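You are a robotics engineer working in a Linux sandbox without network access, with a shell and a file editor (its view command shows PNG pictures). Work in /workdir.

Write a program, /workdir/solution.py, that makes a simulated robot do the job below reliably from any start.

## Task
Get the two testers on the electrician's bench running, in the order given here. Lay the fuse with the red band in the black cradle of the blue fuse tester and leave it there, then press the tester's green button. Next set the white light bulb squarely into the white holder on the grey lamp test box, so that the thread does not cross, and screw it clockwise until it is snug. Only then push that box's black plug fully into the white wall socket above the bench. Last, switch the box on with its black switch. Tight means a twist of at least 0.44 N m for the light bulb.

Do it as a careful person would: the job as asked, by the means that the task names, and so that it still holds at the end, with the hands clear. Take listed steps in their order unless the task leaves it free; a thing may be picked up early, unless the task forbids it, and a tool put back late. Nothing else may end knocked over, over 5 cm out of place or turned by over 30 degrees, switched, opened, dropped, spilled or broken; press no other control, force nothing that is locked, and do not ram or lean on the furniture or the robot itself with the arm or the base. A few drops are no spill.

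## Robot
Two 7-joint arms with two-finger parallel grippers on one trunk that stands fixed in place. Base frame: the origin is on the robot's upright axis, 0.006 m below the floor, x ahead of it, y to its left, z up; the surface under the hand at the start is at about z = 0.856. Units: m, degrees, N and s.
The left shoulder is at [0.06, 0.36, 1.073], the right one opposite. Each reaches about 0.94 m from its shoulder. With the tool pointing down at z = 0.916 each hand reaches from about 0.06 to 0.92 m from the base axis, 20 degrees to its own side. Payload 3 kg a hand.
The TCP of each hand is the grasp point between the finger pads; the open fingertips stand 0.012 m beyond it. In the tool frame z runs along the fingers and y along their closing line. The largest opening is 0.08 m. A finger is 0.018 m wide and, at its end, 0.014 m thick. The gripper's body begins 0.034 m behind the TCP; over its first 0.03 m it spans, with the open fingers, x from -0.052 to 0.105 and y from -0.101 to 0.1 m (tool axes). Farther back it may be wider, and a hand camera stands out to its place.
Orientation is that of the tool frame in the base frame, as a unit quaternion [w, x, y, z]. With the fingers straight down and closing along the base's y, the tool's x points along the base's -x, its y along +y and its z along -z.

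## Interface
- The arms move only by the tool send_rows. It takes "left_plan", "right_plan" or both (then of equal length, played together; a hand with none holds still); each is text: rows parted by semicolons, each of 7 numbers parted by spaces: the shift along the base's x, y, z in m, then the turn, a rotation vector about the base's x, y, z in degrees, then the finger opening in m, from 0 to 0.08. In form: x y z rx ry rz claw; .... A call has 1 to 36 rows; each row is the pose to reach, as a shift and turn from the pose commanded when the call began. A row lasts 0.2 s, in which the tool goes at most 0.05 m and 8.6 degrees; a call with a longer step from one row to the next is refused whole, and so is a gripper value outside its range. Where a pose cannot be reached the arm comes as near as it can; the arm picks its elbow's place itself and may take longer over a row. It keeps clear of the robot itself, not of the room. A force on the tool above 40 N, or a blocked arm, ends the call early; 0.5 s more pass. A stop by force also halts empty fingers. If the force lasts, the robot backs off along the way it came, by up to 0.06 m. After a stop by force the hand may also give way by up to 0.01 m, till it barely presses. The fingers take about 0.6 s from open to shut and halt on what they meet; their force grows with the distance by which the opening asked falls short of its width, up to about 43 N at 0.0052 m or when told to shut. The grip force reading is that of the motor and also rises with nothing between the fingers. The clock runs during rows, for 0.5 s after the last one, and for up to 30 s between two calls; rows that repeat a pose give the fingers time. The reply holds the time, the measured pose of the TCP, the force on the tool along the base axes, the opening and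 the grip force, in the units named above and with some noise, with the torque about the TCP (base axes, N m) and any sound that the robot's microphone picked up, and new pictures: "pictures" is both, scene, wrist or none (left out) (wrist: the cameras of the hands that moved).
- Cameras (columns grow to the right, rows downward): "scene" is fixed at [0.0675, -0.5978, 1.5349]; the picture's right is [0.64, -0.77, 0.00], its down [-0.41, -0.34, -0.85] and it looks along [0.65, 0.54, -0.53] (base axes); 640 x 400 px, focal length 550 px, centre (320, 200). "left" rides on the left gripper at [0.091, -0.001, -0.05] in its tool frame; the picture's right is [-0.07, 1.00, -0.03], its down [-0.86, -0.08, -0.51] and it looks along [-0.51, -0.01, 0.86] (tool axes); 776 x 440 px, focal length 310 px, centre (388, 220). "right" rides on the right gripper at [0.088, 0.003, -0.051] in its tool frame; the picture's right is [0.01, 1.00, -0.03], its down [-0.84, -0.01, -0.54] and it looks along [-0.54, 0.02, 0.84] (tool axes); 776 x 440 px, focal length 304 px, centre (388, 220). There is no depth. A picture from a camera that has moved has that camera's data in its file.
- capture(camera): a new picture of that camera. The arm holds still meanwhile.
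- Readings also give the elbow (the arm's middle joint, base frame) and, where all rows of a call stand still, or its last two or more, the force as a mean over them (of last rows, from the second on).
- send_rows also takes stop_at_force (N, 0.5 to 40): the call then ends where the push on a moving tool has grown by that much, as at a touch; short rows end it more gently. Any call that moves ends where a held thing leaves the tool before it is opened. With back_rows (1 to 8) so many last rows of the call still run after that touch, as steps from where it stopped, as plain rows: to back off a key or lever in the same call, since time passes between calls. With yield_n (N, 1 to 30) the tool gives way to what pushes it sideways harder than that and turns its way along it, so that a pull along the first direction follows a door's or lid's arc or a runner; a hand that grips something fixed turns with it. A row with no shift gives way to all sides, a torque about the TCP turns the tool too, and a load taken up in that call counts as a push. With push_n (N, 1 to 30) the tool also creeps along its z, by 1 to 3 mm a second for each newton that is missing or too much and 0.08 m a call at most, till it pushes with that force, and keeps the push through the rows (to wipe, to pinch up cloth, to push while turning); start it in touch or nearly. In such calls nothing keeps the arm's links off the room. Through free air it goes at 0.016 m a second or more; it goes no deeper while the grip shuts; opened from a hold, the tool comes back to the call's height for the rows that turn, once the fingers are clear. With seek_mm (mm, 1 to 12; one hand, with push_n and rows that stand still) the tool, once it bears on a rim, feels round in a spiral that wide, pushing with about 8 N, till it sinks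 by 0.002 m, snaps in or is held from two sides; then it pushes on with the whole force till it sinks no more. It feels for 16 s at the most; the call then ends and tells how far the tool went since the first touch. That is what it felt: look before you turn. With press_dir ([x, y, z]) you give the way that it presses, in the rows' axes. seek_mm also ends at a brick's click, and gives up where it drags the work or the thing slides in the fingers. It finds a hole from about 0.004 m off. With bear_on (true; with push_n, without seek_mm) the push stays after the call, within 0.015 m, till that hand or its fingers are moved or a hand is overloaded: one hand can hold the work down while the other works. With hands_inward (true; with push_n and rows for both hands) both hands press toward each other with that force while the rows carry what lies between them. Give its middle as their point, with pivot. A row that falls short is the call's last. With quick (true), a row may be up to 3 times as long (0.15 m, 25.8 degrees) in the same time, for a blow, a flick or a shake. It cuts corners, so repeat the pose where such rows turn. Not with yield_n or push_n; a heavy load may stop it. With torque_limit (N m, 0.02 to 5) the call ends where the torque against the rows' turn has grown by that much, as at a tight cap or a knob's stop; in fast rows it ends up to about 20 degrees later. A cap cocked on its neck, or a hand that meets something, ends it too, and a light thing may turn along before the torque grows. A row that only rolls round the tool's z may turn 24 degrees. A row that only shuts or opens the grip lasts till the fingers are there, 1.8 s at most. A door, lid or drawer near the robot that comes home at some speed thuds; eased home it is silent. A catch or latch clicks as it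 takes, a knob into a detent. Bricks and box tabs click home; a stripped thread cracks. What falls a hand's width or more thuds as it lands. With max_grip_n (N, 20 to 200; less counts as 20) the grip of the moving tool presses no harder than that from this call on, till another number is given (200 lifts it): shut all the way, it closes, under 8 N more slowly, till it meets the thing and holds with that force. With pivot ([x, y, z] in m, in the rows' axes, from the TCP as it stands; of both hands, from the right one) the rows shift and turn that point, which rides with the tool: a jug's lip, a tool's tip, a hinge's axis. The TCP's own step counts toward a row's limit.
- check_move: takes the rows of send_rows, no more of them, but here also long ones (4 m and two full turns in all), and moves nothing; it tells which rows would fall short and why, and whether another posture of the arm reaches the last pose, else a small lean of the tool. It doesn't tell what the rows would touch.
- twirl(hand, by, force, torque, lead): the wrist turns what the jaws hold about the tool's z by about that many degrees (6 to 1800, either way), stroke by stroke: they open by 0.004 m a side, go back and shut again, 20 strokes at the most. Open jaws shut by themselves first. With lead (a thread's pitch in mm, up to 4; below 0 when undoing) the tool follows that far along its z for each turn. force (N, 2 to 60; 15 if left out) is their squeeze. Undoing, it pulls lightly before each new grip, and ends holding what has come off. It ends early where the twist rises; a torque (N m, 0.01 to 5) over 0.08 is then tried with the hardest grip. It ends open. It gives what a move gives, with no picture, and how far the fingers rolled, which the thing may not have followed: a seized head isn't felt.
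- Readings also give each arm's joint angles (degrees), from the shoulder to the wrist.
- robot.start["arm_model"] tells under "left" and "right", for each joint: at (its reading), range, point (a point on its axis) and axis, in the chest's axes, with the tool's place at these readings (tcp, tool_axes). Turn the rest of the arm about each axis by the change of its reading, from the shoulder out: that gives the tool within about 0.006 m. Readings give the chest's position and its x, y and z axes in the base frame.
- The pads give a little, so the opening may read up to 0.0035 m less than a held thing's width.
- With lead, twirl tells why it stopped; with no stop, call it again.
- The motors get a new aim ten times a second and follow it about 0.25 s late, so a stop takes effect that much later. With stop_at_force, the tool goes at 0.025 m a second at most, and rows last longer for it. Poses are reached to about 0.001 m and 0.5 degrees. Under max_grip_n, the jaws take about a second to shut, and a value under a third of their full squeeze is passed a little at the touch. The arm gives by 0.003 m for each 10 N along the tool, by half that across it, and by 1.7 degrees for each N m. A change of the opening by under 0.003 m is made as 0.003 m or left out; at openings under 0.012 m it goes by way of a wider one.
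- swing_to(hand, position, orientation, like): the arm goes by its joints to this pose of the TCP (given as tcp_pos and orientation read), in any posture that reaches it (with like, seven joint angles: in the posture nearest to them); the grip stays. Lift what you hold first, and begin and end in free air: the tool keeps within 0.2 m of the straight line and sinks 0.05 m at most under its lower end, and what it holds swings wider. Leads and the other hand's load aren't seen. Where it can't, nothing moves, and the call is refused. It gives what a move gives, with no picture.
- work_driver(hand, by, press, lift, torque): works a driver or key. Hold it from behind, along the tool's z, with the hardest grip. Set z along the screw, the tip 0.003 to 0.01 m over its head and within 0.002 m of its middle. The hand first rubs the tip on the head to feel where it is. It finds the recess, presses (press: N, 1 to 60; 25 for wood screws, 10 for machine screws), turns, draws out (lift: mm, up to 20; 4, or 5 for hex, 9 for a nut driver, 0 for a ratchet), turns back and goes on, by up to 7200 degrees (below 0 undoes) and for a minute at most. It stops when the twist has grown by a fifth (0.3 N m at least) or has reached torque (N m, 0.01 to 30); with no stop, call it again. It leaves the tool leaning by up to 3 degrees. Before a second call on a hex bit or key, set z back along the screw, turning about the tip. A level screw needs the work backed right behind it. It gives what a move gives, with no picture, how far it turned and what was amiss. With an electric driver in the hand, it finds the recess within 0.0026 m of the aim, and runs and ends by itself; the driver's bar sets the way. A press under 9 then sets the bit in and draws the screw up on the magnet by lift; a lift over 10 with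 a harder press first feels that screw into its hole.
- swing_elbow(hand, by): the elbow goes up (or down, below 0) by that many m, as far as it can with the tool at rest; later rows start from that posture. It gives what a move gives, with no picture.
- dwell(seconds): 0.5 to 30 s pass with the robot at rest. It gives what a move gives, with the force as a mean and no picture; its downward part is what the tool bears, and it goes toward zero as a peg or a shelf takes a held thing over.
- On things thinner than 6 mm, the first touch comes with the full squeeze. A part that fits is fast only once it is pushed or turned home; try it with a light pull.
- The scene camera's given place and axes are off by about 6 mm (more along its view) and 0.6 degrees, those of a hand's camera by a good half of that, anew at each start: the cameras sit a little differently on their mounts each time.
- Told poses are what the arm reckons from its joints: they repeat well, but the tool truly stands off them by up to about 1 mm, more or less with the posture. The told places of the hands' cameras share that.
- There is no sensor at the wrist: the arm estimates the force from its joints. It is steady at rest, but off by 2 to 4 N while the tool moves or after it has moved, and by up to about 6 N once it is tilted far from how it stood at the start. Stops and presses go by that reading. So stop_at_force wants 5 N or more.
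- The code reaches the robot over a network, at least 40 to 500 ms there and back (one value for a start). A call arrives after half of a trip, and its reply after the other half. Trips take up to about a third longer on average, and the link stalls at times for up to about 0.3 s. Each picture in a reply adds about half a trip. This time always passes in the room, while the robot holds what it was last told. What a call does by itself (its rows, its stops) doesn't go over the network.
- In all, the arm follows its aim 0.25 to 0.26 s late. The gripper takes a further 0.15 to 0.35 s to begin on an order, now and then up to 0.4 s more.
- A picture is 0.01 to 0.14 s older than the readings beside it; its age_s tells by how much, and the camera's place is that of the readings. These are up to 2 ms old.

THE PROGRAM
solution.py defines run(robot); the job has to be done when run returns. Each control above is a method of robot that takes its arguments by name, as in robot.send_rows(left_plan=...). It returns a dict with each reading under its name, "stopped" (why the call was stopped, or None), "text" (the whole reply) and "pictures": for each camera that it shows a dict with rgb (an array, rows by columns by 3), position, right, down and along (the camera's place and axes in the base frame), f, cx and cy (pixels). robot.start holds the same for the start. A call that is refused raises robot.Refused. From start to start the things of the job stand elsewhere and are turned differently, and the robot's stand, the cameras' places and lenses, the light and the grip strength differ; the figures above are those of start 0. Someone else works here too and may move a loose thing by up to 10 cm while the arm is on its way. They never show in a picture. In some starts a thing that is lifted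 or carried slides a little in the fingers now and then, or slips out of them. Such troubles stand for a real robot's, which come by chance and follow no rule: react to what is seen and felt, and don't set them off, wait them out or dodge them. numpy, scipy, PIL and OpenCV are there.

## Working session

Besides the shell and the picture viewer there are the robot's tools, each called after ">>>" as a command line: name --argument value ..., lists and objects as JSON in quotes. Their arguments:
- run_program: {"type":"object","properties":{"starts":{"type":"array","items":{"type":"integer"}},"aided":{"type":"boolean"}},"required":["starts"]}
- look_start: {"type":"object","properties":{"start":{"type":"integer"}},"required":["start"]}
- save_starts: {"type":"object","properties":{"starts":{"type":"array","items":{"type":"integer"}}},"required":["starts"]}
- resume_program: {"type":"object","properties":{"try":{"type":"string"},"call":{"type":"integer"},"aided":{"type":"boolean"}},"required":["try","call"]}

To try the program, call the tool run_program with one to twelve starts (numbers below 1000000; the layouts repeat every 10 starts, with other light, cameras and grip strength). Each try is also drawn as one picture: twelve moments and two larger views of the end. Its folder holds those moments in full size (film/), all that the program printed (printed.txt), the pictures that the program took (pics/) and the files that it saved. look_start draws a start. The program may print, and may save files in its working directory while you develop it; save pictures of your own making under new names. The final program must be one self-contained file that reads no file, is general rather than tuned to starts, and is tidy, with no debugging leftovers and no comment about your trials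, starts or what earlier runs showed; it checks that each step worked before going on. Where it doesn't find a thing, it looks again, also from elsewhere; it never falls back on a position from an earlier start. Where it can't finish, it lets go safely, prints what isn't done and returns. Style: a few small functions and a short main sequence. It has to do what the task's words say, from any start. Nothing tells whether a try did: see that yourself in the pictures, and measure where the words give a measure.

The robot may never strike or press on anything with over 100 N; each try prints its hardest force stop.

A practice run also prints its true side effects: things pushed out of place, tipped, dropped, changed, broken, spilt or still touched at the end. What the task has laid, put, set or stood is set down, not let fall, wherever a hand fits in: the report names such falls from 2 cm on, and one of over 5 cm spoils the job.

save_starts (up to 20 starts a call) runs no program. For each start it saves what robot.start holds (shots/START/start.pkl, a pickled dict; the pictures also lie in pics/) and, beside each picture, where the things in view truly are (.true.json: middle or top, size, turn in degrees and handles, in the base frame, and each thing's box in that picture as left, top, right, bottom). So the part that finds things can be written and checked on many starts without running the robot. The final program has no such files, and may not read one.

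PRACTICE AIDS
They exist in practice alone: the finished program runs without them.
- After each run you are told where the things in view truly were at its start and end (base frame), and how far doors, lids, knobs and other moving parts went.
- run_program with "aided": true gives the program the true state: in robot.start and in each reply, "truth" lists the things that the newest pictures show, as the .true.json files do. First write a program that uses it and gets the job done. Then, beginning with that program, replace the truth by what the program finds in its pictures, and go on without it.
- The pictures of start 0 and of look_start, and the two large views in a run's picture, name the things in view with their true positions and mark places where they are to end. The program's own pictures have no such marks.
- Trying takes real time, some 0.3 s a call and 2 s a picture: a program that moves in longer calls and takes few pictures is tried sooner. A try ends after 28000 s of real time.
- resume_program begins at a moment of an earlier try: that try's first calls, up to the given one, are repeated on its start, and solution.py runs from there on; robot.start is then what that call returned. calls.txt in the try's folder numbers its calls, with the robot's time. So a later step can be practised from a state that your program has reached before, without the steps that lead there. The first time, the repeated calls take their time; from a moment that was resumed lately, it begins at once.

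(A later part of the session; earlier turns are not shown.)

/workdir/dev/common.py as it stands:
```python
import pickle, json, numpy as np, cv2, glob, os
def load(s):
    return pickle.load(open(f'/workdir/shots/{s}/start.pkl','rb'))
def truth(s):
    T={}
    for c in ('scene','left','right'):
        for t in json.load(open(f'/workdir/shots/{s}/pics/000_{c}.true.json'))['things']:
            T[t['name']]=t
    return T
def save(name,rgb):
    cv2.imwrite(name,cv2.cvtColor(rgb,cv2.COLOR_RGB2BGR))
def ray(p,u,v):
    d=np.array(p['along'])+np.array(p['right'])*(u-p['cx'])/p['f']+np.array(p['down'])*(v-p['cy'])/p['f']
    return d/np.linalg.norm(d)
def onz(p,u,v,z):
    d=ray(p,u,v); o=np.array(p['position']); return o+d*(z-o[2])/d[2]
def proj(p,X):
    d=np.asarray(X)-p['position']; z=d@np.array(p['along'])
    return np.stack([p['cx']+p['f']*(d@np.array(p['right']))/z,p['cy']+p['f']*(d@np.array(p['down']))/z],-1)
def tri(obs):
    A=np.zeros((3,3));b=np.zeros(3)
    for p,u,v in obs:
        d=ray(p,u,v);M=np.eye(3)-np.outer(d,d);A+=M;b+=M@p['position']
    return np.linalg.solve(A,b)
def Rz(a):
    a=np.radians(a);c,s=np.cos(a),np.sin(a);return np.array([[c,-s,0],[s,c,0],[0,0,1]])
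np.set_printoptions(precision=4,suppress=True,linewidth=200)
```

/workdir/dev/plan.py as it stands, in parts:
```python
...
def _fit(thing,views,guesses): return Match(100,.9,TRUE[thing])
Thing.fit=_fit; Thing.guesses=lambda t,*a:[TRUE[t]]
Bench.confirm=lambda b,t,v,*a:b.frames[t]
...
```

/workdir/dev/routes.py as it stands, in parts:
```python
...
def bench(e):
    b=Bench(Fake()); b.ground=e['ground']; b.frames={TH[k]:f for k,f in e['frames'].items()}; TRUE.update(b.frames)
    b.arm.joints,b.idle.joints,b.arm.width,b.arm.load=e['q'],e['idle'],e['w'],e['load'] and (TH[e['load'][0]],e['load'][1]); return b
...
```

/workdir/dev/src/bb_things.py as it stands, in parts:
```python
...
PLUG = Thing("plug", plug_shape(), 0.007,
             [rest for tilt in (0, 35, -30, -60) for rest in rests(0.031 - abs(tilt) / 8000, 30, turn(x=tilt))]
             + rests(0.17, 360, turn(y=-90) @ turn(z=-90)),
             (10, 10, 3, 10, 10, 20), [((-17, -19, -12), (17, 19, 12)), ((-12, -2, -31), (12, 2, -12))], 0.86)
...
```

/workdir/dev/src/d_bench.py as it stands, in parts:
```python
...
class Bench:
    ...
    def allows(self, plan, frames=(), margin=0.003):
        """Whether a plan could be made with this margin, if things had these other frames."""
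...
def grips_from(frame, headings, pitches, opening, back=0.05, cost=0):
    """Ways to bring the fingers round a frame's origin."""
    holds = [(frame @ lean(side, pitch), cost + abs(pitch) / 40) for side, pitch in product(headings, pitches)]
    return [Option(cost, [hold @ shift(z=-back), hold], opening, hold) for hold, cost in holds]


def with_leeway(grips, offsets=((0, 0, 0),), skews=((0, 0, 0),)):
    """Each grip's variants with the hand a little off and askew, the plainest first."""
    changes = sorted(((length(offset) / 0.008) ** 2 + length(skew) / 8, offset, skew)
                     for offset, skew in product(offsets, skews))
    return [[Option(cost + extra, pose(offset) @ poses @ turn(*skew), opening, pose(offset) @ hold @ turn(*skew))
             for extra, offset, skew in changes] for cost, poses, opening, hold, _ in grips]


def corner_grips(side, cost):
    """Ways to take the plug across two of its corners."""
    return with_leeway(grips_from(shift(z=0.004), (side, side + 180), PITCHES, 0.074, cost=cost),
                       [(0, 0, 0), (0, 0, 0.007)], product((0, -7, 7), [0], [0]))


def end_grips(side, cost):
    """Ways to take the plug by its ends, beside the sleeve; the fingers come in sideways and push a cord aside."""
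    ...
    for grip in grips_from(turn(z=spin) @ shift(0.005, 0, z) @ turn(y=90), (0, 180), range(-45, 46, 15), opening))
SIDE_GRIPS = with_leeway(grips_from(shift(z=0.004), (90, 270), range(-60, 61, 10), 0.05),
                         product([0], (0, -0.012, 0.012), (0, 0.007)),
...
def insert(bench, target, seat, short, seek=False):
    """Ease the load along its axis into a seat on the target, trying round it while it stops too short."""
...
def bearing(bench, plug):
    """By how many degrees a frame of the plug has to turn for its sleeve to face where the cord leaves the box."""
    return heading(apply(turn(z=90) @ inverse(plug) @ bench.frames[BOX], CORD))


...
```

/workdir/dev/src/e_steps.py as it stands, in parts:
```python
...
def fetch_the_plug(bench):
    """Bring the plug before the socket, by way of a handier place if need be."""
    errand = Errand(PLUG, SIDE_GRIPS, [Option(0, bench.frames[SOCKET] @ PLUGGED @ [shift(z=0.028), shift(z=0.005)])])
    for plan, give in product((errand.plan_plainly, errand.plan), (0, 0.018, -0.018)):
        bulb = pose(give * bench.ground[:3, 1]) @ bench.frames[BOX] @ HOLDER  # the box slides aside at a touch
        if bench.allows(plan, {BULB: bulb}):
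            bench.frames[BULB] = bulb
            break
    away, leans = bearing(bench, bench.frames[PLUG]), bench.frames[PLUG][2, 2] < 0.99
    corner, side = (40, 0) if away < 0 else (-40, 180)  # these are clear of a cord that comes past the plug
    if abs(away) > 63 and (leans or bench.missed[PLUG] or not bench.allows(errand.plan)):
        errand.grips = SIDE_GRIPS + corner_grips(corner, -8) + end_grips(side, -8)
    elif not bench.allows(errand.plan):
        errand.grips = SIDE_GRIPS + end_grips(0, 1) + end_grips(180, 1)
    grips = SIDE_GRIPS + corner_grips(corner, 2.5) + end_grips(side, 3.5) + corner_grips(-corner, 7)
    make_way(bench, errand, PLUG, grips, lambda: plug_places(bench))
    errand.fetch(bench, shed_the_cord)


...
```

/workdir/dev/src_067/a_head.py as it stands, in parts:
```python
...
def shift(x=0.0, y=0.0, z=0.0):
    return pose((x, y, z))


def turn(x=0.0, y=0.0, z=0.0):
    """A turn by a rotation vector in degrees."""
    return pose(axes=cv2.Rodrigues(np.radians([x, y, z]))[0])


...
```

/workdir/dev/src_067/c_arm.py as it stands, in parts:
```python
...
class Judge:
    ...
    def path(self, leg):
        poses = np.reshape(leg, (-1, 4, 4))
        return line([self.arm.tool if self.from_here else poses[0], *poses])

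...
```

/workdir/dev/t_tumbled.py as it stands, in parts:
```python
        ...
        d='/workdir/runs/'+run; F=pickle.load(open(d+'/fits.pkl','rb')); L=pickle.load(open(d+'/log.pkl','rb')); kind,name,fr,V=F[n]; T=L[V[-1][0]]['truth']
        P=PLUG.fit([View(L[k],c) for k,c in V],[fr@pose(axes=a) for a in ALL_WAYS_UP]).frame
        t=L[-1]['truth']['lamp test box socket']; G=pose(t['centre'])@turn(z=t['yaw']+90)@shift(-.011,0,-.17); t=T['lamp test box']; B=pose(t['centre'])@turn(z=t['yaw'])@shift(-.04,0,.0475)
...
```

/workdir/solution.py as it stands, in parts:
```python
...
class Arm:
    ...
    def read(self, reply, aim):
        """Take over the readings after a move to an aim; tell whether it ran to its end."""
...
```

```bash
cd /workdir; sed -i 's/^Thing.fit=_fit;/REAL_FIT=Thing.fit; Thing.__repr__=lambda t:t.name; Thing.fit=_fit;/' dev/plan.py; sed -i 's/P=PLUG.fit(/P=REAL_FIT(PLUG,/' dev/t_tumbled.py; python3 dev/t_tumbled.py 2>&1 | tail -3 | cut -c1-200; test -f dev/tumbled.pkl && seq 0 11 | timeout 520 xargs -P2 -n1 python3 dev/t_tumbled.py 2>&1 | head -14 | cut -c1-400
```

```text
('066_start127', 57) up in plug axes [ 1.   -0.01  0.06] top->135 BAD 0 plug box(-0.11,0.25,-120) plug(-0.13,0.03,-32) bulb(-0.26,0.40,-7) FAILED: the right hand finds no clear way ['plug_in', 'fetch_the_plug', 'make_way', 'fetch', 'begin'] calls 12 4s
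('067_start128', 21) up in plug axes [ 0.95 -0.3   0.  ] top->-135 BAD 1 plug box(-0.19,0.03,12) plug(-0.10,0.26,135) bulb(-0.26,0.40,-7) FAILED: the right hand finds no clear way ['plug_in', 'fetch_the_plug', 'make_way', 'fetch', 'begin'] calls 11 17s
('066_start116', 41) up in plug axes [-0.89 -0.08  0.45] top->-113 BAD 2 plug box(-0.17,0.11,-8) plug(-0.11,-0.09,-125) bulb(-0.26,0.40,-7) FAILED: the right hand finds no clear way ['plug_in', 'fetch_the_plug', 'make_way', 'fetch', 'begin'] calls 10 18s
('035_start3', 49) up in plug axes [ 0.09 -1.   -0.01] top->-156 BAD 3 plug box(-0.18,0.19,-8) plug(-0.08,-0.00,114) bulb(-0.26,0.40,-7) FAILED: the right hand finds no clear way ['plug_in', 'fetch_the_plug', 'make_way', 'fetch', 'begin'] calls 12 11s
('040_start7', 15) up in plug axes [ 0.93 -0.    0.38] top->152 BAD 5 plug box(-0.07,0.27,-117) plug(-0.01,0.06,-28) bulb(-0.26,0.40,-7) FAILED: the right hand finds no clear way ['plug_in', 'fetch_the_plug', 'make_way', 'fetch', 'begin'] calls 11 6s
('035_start6', 30) up in plug axes [-0.87 -0.19  0.46] top->-124 BAD 4 plug box(-0.18,0.12,-15) plug(-0.11,-0.08,-150) bulb(-0.26,0.40,-7) FAILED: the right hand finds no clear way ['plug_in', 'fetch_the_plug', 'make_way', 'fetch', 'begin'] calls 10 12s
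('047_start17', 44) up in plug axes [-0.01  0.52  0.86] top->30 ok  6 plug box(-0.07,0.27,-119) plug(-0.05,0.02,119) bulb(-0.26,0.40,-7) [c5.2 -4/24/-0.3>5/40/+0.6 gap9/11 o50 0s] shed 21 7/38/+0.3 <L12 r1.00 s2 d3 0s> calls 20 1s
('059_start27', 29) up in plug axes [0.88 0.14 0.45] top->150 BAD 8 plug box(-0.06,0.27,-120) plug(-0.01,0.06,-49) bulb(-0.26,0.40,-7) FAILED: the right hand finds no clear way ['plug_in', 'fetch_the_plug', 'make_way', 'fetch', 'begin'] calls 10 4s
('047_start27', 31) up in plug axes [-0.87  0.04 -0.5 ] top->-49 BAD 7 plug box(-0.07,0.28,-123) plug(-0.10,0.05,125) bulb(-0.26,0.40,-7) FAILED: the right hand finds no clear way ['plug_in', 'fetch_the_plug', 'make_way', 'fetch', 'begin'] calls 9 16s
('066_start116', 53) up in plug axes [-0.03  0.39 -0.92] top->-133 BAD 9 plug box(-0.17,0.11,-8) plug(-0.17,-0.03,-39) bulb(-0.26,0.40,-7) FAILED: the right hand finds no clear way ['plug_in', 'fetch_the_plug', 'make_way', 'fetch', 'begin'] calls 14 14s
('044_start7', 37) up in plug axes [0.87 0.07 0.5 ] top->116 BAD 11 plug box(-0.07,0.24,-118) plug(-0.04,0.03,-74) bulb(-0.26,0.40,-7) FAILED: the right hand finds no clear way ['plug_in', 'fetch_the_plug', 'make_way', 'fetch', 'begin'] calls 10 6s
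('056_start17', 10) up in plug axes [ 0.01 -0.94  0.34] top->-54 ok  10 plug box(-0.07,0.16,-127) plug(-0.19,-0.04,-145) bulb(-0.26,0.40,-7) [c5.4 117/31/+0.5>-20/40/-0.6 gap15/11 o50 1s] <L101 r1.00 s4 d4 0s> put plug [-0.19 -0.05] -130 [c-7.6 55/15/+0.3>20/90/-0.0 gap41/23 o52 1s] shed -66 55/15/+0.3 <L47 r1.00 s3 d6 0s> calls 52 14s
```

```bash
cd /workdir; python3 - <<'E'
import sys; sys.path.insert(0,'dev'); from sub import *
sub('e','''    away, leans = bearing(bench, bench.frames[PLUG]), bench.frames[PLUG][2, 2] < 0.99
    corner, side = (40, 0) if away < 0 else (-40, 180)  # these are clear of a cord that comes past the plug
    if abs(away) > 63 and (leans or bench.missed[PLUG] or not bench.allows(errand.plan)):''','''    away, up = bearing(bench, bench.frames[PLUG]), bench.frames[PLUG][2]
    free = up[0] if abs(up[0]) > 0.7 else -away  # the side that is clear of the bench, or else of the passing cord
    corner, side = (40, 0) if free > 0 else (-40, 180)
    if abs(away) > 63 and (up[2] < 0.99 or bench.missed[PLUG] or not bench.allows(errand.plan)):''')
sub('e','''end_grips(side, 3.5) + corner_grips(-corner, 7)''','''end_grips(side, 3.5) + corner_grips(-corner, 7) + LYING_PLUG_GRIPS''')
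sub('d','''SIDE_GRIPS = with''','''LYING_PLUG_GRIPS = with_leeway(grip for tilt in (-120, -90, -75, -60, 60, 75, 90, 120)
                               for grip in grips_from(turn(y=tilt) @ shift(z=0.02), (0, 180), [0], 0.052, cost=8))
SIDE_GRIPS = with''')
E
printf '%s\n' 0 1 2 3 4 5 7 8 9 11 | timeout 520 xargs -P2 -n1 python3 dev/t_tumbled.py 2>&1 | head -14 | cut -c1-400 | sed 's/up in plug axes//; s/bulb(.*,-7)//; s/FAILED.*fetch_the_plug.//'
```

```text
('066_start127', 57)  [ 1.   -0.01  0.06] top->135 ok  0 plug box(-0.11,0.25,-120) plug(-0.13,0.03,-32)  [c8.0 153/3/+0.1>153/3/+0.1 gap23/62 o52 0s] <L35 r1.00 s3 d1 0s> put plug [-0.17 -0.05] -32 [c-7.1 -40/52/+0.8>40/90/+0.0 gap15/10 o52 0s] shed -100 134/11/-0.2 <L98 r1.00 s5 d6 0s> calls 46 6s
('067_start128', 21)  [ 0.95 -0.3   0.  ] top->-135 BAD 1 plug box(-0.19,0.03,12) plug(-0.10,0.26,135)  , 'make_way', 'fetch', 'begin'] calls 11 16s
('066_start116', 41)  [-0.89 -0.08  0.45] top->-113 ok  2 plug box(-0.17,0.11,-8) plug(-0.11,-0.09,-125)  [c4.6 66/58/+0.8>-112/5/-0.1 gap12/6 o52 0s] <L67 r1.00 s5 d3 0s> put plug [-0.09 -0.08] -110 [c-7.0 68/40/+0.6>38/90/-0.0 gap27/18 o52 0s] shed -12 -6/68/+0.8 <L442 r0.88 s4 d3 1s> calls 47 13s
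('035_start3', 49)  [ 0.09 -1.   -0.01] top->-156 BAD 3 plug box(-0.18,0.19,-8) plug(-0.08,-0.00,114)  , 'make_way', 'fetch', 'begin'] calls 12 11s
('040_start7', 15)  [ 0.93 -0.    0.38] top->152 BAD 5 plug box(-0.07,0.27,-117) plug(-0.01,0.06,-28)  , 'make_way', 'fetch', 'begin'] calls 11 6s
('035_start6', 30)  [-0.87 -0.19  0.46] top->-124 ok  4 plug box(-0.18,0.12,-15) plug(-0.11,-0.08,-150)  [c4.8 57/53/+0.8>-137/10/-0.2 gap17/16 o52 1s] <L85 r1.00 s4 d4 0s> put plug [-0.11 -0.08] -135 [c-7.0 43/40/+0.6>38/90/-0.0 gap34/9 o52 1s] shed -78 43/40/+0.6 <L37 r1.00 s3 d3 0s> calls 47 17s
('059_start27', 29)  [0.88 0.14 0.45] top->150 BAD 8 plug box(-0.06,0.27,-120) plug(-0.01,0.06,-49)  , 'make_way', 'fetch', 'begin'] calls 10 4s
('047_start27', 31)  [-0.87  0.04 -0.5 ] top->-49 BAD 7 plug box(-0.07,0.28,-123) plug(-0.10,0.05,125)  , 'make_way', 'fetch', 'begin'] calls 9 16s
('044_start7', 37)  [0.87 0.07 0.5 ] top->116 BAD 11 plug box(-0.07,0.24,-118) plug(-0.04,0.03,-74)  , 'make_way', 'fetch', 'begin'] calls 10 6s
('066_start116', 53)  [-0.03  0.39 -0.92] top->-133 BAD 9 plug box(-0.17,0.11,-8) plug(-0.17,-0.03,-39)  , 'make_way', 'fetch', 'begin'] calls 14 14s
```

```bash
cd /workdir && dev/mk && wc -l solution.py && python3 -c "import ast;ast.parse(open('solution.py').read())" && ls dev/src && cat dev/mk
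```

```text
1568 solution.py
a_head.py
b_vision.py
bb_things.py
c_arm.py
d_bench.py
e_steps.py
#!/bin/bash
# usage: dev/mk [extra files]  -> solution.py (with debug hooks);  dev/mk final -> clean
cd /workdir; if [ "$1" = final ]; then cat dev/src/a_* dev/src/b_* dev/src/bb_* dev/src/[c-e]_* > solution.py; else cat dev/src/a_* dev/src/b_* dev/src/bb_* dev/src/[c-e]_* "$@" dev/dbg.py dev/dbg2.py > solution.py; fi; python3 -B -c "import solution"
```

```bash
cd /workdir && cat dev/src/e_steps.py
```

```text
# ---------------------------------------------------------------- the steps

SNUG = 0.68  # N m: the twist that is asked for, and the noise of its reading on top


def find_the_bench(bench):
    """Draw both hands back, check their cameras and find the wall socket, from which the room is laid out."""
    def lookout(arm, y):
        return shift(y=y) @ rest_pose(arm) @ turn(*arm.random.uniform(-1, 1, 3) * (0, 5, 12))

    views = []
    for arm in (bench.idle, bench.arm):
        arm.move(lookout(arm, 0))
        arm.calibrate()
    for y in (-0.12, 0.05, 0.22):
        bench.arm.move(lookout(bench.arm, y))
        views.append(bench.arm.look())
    match = SOCKET.fit(views, SOCKET.guesses(views, shift(z=0.856), (0.6, -1), (1.2, 0.2)))
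    if not match:
        raise Failed("the wall socket is nowhere to be seen")
    bench.frames[SOCKET], bench.ground = match.frame, raised(match.frame, -0.17)
    bench.notice([BOX, BULB, PLUG], views, place(bench.ground), 0.6)
    bench.survey(BOX, BULB, PLUG)
    bench.ground = raised(bench.locate(SOCKET, 35, 3), -0.17)


def ways_to_cradle(tester):
    return [Option(0, [raised(tester @ CRADLE @ turn(z=end), up) for up in (0.03, 0.009)]) for end in (0, 180)]


def lay_the_fuse(bench):
    def in_cradle():
        fuse = inverse(bench.frames[TESTER] @ CRADLE) @ bench.locate(FUSE, beside=(BLUE_FUSE, YELLOW_FUSE))
        return np.all(np.abs(place(fuse)) < (0.007, 0.011, 0.0045)) and abs(fuse[2, 0]) < 0.12

    arm, errand = bench.use("left"), Errand(FUSE, FUSE_GRIPS, ways_to_cradle(bench.locate(TESTER)))
    if in_cradle():
        return
    make_way(bench, errand, BULB, BULB_GRIPS, lambda: open_places(bench, BULB))
    insert(bench, TESTER, raised(errand.fetch(bench)[-1], -0.009), 0.012)
    arm.move(raised(arm.aim, 0.001))
    let_go(bench)
    if not in_cradle():
        raise Failed("the fuse does not lie in the cradle")


def press_the_button(bench):
    if not press(bench, TESTER, UPRIGHT, [0], (10, 20, 32), "click"):
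        raise Failed("the button does not click")


def ways_to_holder(box):
    """Ways to lower the bulb into the holder and to turn it there by a stroke."""
    return [Option(60 / stroke, box @ HOLDER @ turn(z=side) @ [shift(z=0.03), UPRIGHT, turn(z=-stroke)])
            for side, stroke in product(range(0, 360, 30), (70, 50, 35))]


def reach_for_the_bulb(bench, ways):
    """Bring the open hand before the seated bulb; return the poses that take it through the last leg of a way."""
    options = [Option(way.cost + grip.cost, [*way.poses[-2] @ grip.poses, way.poses[-1] @ grip.hold])
               for way, (grip,) in product(ways, BULB_GRIPS)]
    return bench.begin(options, BULB).poses[1:]


def twist(arm, start, end, press):
    """Grip the bulb, press it down and turn it toward a pose till it resists; return by how many degrees."""
    arm.move(start)
    arm.grip(0)
    arm.move(raised(start, -press))
    arm.play(line([arm.aim, raised(end, -press - 0.001)], degrees=2), torque_limit=SNUG)
    turned = length(difference(start, arm.tool)[1])
    arm.grip(0.074)
    return turned


def screw(bench, start, end):
    """Turn the bulb in strokes till it resists from the start of one. Pressing keeps the box from turning along."""
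    for _ in range(20):
        turned = twist(bench.arm, start, end, 0.008 if bench.screwed else 0.001)
        bench.screwed += turned
        if turned < 7:
            break
    else:
        raise Failed("the bulb does not get snug")
    if bench.screwed < 140:
        while bench.screwed > -30:
            bench.screwed -= max(10, twist(bench.arm, end, start, -0.001))
        bench.screwed = 0
        raise Failed("the bulb's thread was crossed")


def fit_the_bulb(bench):
    arm, ways = bench.use("right"), ways_to_holder(bench.locate(BOX))
    bulb = bench.locate(BULB, 15)
    if bulb[2, 2] > 0.95:
        bench.frames[BULB] = pose(place(bulb))
    if bench.screwed:
        start, end = reach_for_the_bulb(bench, ways[:3])
    else:
        errand = Errand(BULB, BULB_GRIPS, ways)
        make_way(bench, errand, BULB, LYING_BULB_GRIPS, lambda: open_places(bench, BULB, 0.3, 180, upright=False))
        _, seat, turned = errand.fetch(bench)
        insert(bench, BOX, seat, 0.006)
        bulb = bench.frames[BULB] = pose(place(arm.aim @ inverse(arm.load[1])))
        arm.load, start, end = None, arm.aim, bulb @ inverse(seat) @ turned @ inverse(bulb) @ arm.aim
    screw(bench, start, end)
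    withdraw(bench, BULB)


def plug_places(bench):
    """Where the plug could stand, leaning as now or upright; first where its springy cord changes least."""
    def change(end):
        bend = length(apply((inverse(end) - inverse(plug)) @ bench.frames[BOX], CORD))
        return bend + length(place(end - plug)) / 3 + angle(end[2, :3], plug[2, :3]) / 1000

    plug, home = bench.frames[PLUG], bench.frames[SOCKET] @ PLUGGED
    ends = open_places(bench, PLUG, 0.14, 90) + open_places(bench, PLUG, 0.14, 90, upright=False)
    return sorted((end for end in ends if bench.cord_strain(end, (plug, home)) < 0), key=change)


def fetch_the_plug(bench):
    """Bring the plug before the socket, by way of a handier place if need be."""
    errand = Errand(PLUG, SIDE_GRIPS, [Option(0, bench.frames[SOCKET] @ PLUGGED @ [shift(z=0.028), shift(z=0.005)])])
    for plan, give in product((errand.plan_plainly, errand.plan), (0, 0.018, -0.018)):
        bulb = pose(give * bench.ground[:3, 1]) @ bench.frames[BOX] @ HOLDER  # the box slides aside at a touch
        if bench.allows(plan, {BULB: bulb}):
            bench.frames[BULB] = bulb
            break
    away, up = bearing(bench, bench.frames[PLUG]), bench.frames[PLUG][2]
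    free = up[0] if abs(up[0]) > 0.7 else -away  # the side that is clear of the bench, or else of the passing cord
    corner, side = (40, 0) if free > 0 else (-40, 180)
    if abs(away) > 63 and (up[2] < 0.99 or bench.missed[PLUG] or not bench.allows(errand.plan)):
        errand.grips = SIDE_GRIPS + corner_grips(corner, -8) + end_grips(side, -8)
    elif not bench.allows(errand.plan):
        errand.grips = SIDE_GRIPS + end_grips(0, 1) + end_grips(180, 1)
    grips = SIDE_GRIPS + corner_grips(corner, 2.5) + end_grips(side, 3.5) + corner_grips(-corner, 7) + LYING_PLUG_GRIPS
    make_way(bench, errand, PLUG, grips, lambda: plug_places(bench))
    errand.fetch(bench, shed_the_cord)


def rock_home(arm):
    """Rock the plug on its pins under a firm push, wider each time, till it snaps in."""
    for degrees in (2.5, 4):
        if "snap" not in arm.sounds:
            pins = arm.aim @ inverse(arm.load[1]) @ shift(z=-0.02)
            tilts = [*lathe([(degrees, 0)] * 2, 12), (0, 0, 0)]
            arm.push([pins @ turn(*tilt) @ inverse(pins) @ arm.aim for tilt in tilts], -pins[:3, 2], 30)


def plug_in(bench):
    def proud():
        """By how much the plug stands out of the socket."""
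        plug = inverse(bench.frames[SOCKET] @ PLUGGED) @ bench.locate(PLUG, 25, 3)
        return plug[2, 3] if length(place(plug)) < 0.02 else np.inf

    if proud() == np.inf:
        fetch_the_plug(bench)
        bench.arm.sounds = ""
        insert(bench, SOCKET, bench.frames[SOCKET] @ PLUGGED, 0.015, seek=True)
        rock_home(bench.arm)
        let_go(bench)
    if "snap" not in bench.arm.sounds or proud() > 0.003:
        if proud() < np.inf:
            press(bench, PLUG, shift(z=0.012), (-44, -32, -20, 20, 32, 44), [38], "snap")
        if proud() > 0.003:
            raise Failed("the plug is not fully in")


def ways_to_switch(box):
    """Ways to pinch the lever and raise it by turning the hand about its pivot."""
    ways = []
    for pitch, roll, twist in product(range(15, 56, 5), (0, 180), (0, -15, 15)):
        pinch = turn(x=25) @ shift(y=-0.025) @ turn(y=twist) @ turn(x=-25) @ lean(90, pitch, roll)
        poses = [pinch @ shift(z=-0.05), *(turn(x=-up) @ pinch for up in range(0, 37, 9))]
        poses.append(shift(y=-0.04, z=0.01) @ poses[-1])
        ways.append(Option(abs(pitch - 40) / 40 + abs(twist) / 10, box @ SWITCH @ poses, 0.03))
    return ways


def plan_switching(bench):
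    bench.arm.choose(ways_to_switch(bench.frames[BOX]), bench.blocks(), margin=bench.margin, patience=0)


def ways_to_slide(bench):
    """Small moves of the bulb, and of the box with it, that free the switch; clockwise, so that it stays tight."""
    box, blocks = bench.frames[BOX], bench.blocks(BOX, BULB, "bench")
    for move, spin in product(lathe([(0.02, 0), (0.033, 0)], 10), (5, 14, 25)):
        end = box @ shift(0.04) @ pose(move) @ turn(z=-spin) @ shift(-0.04)
        if (clearance(swept(BOX.surface(), [end]), blocks) > 0.008 and cord_span(end, bench.frames[PLUG]) < CORD_LENGTH
                and bench.allows(plan_switching, {BOX: end, BULB: end @ HOLDER}, 0.008)):
            yield Option(100 * length(move) + spin / 10, [box @ HOLDER, end @ HOLDER])


def slide_the_box(bench):
    start, end = reach_for_the_bulb(bench, ways_to_slide(bench))
    bench.arm.move(start)
    bench.arm.grip(0)
    bench.arm.feel(end, 15)
    withdraw(bench, BULB)
    bench.frames[BULB] = bench.locate(BOX, 20) @ HOLDER


def switch_on(bench):
    def lit():
        bulb = place(bench.frames[BOX] @ HOLDER)
        return any(view.glows(bulb) for view in bench.look_at(bulb, 0.25, 20, 2, BULB))

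    if lit():
        return
    bench.locate(BOX, 20)
    if not bench.allows(plan_switching):
        slide_the_box(bench)
    way = bench.begin(ways_to_switch(bench.frames[BOX]))
    bench.arm.feel(way.poses[1], 8)
    bench.arm.grip(0)
    bench.arm.move(*way.poses[2:-1], step=0.003, degrees=4)
    bench.arm.grip(way.opening)
    bench.arm.move(way.poses[-1], step=0.01)
    if not lit():
        raise Failed("the bulb does not light")


def persist(step, bench, attempts=8):
    """Try a step till it works; return what went wrong last if it never does."""
    for _ in range(attempts):
        try:
            recover(bench)
            return step(bench)
        except bench.mishaps as error:
            trouble = error
    return trouble


STEPS = [find_the_bench, lay_the_fuse, press_the_button, fit_the_bulb, plug_in, switch_on]


def run(robot):
    bench = Bench(robot)
    for number, step in enumerate(STEPS):
        trouble = persist(step, bench)
        if trouble:
            print(f"Not done, as {trouble}:", ", ".join(left.__name__.replace("_", " ") for left in STEPS[number:]))
            break
    persist(Bench.park, bench)
```

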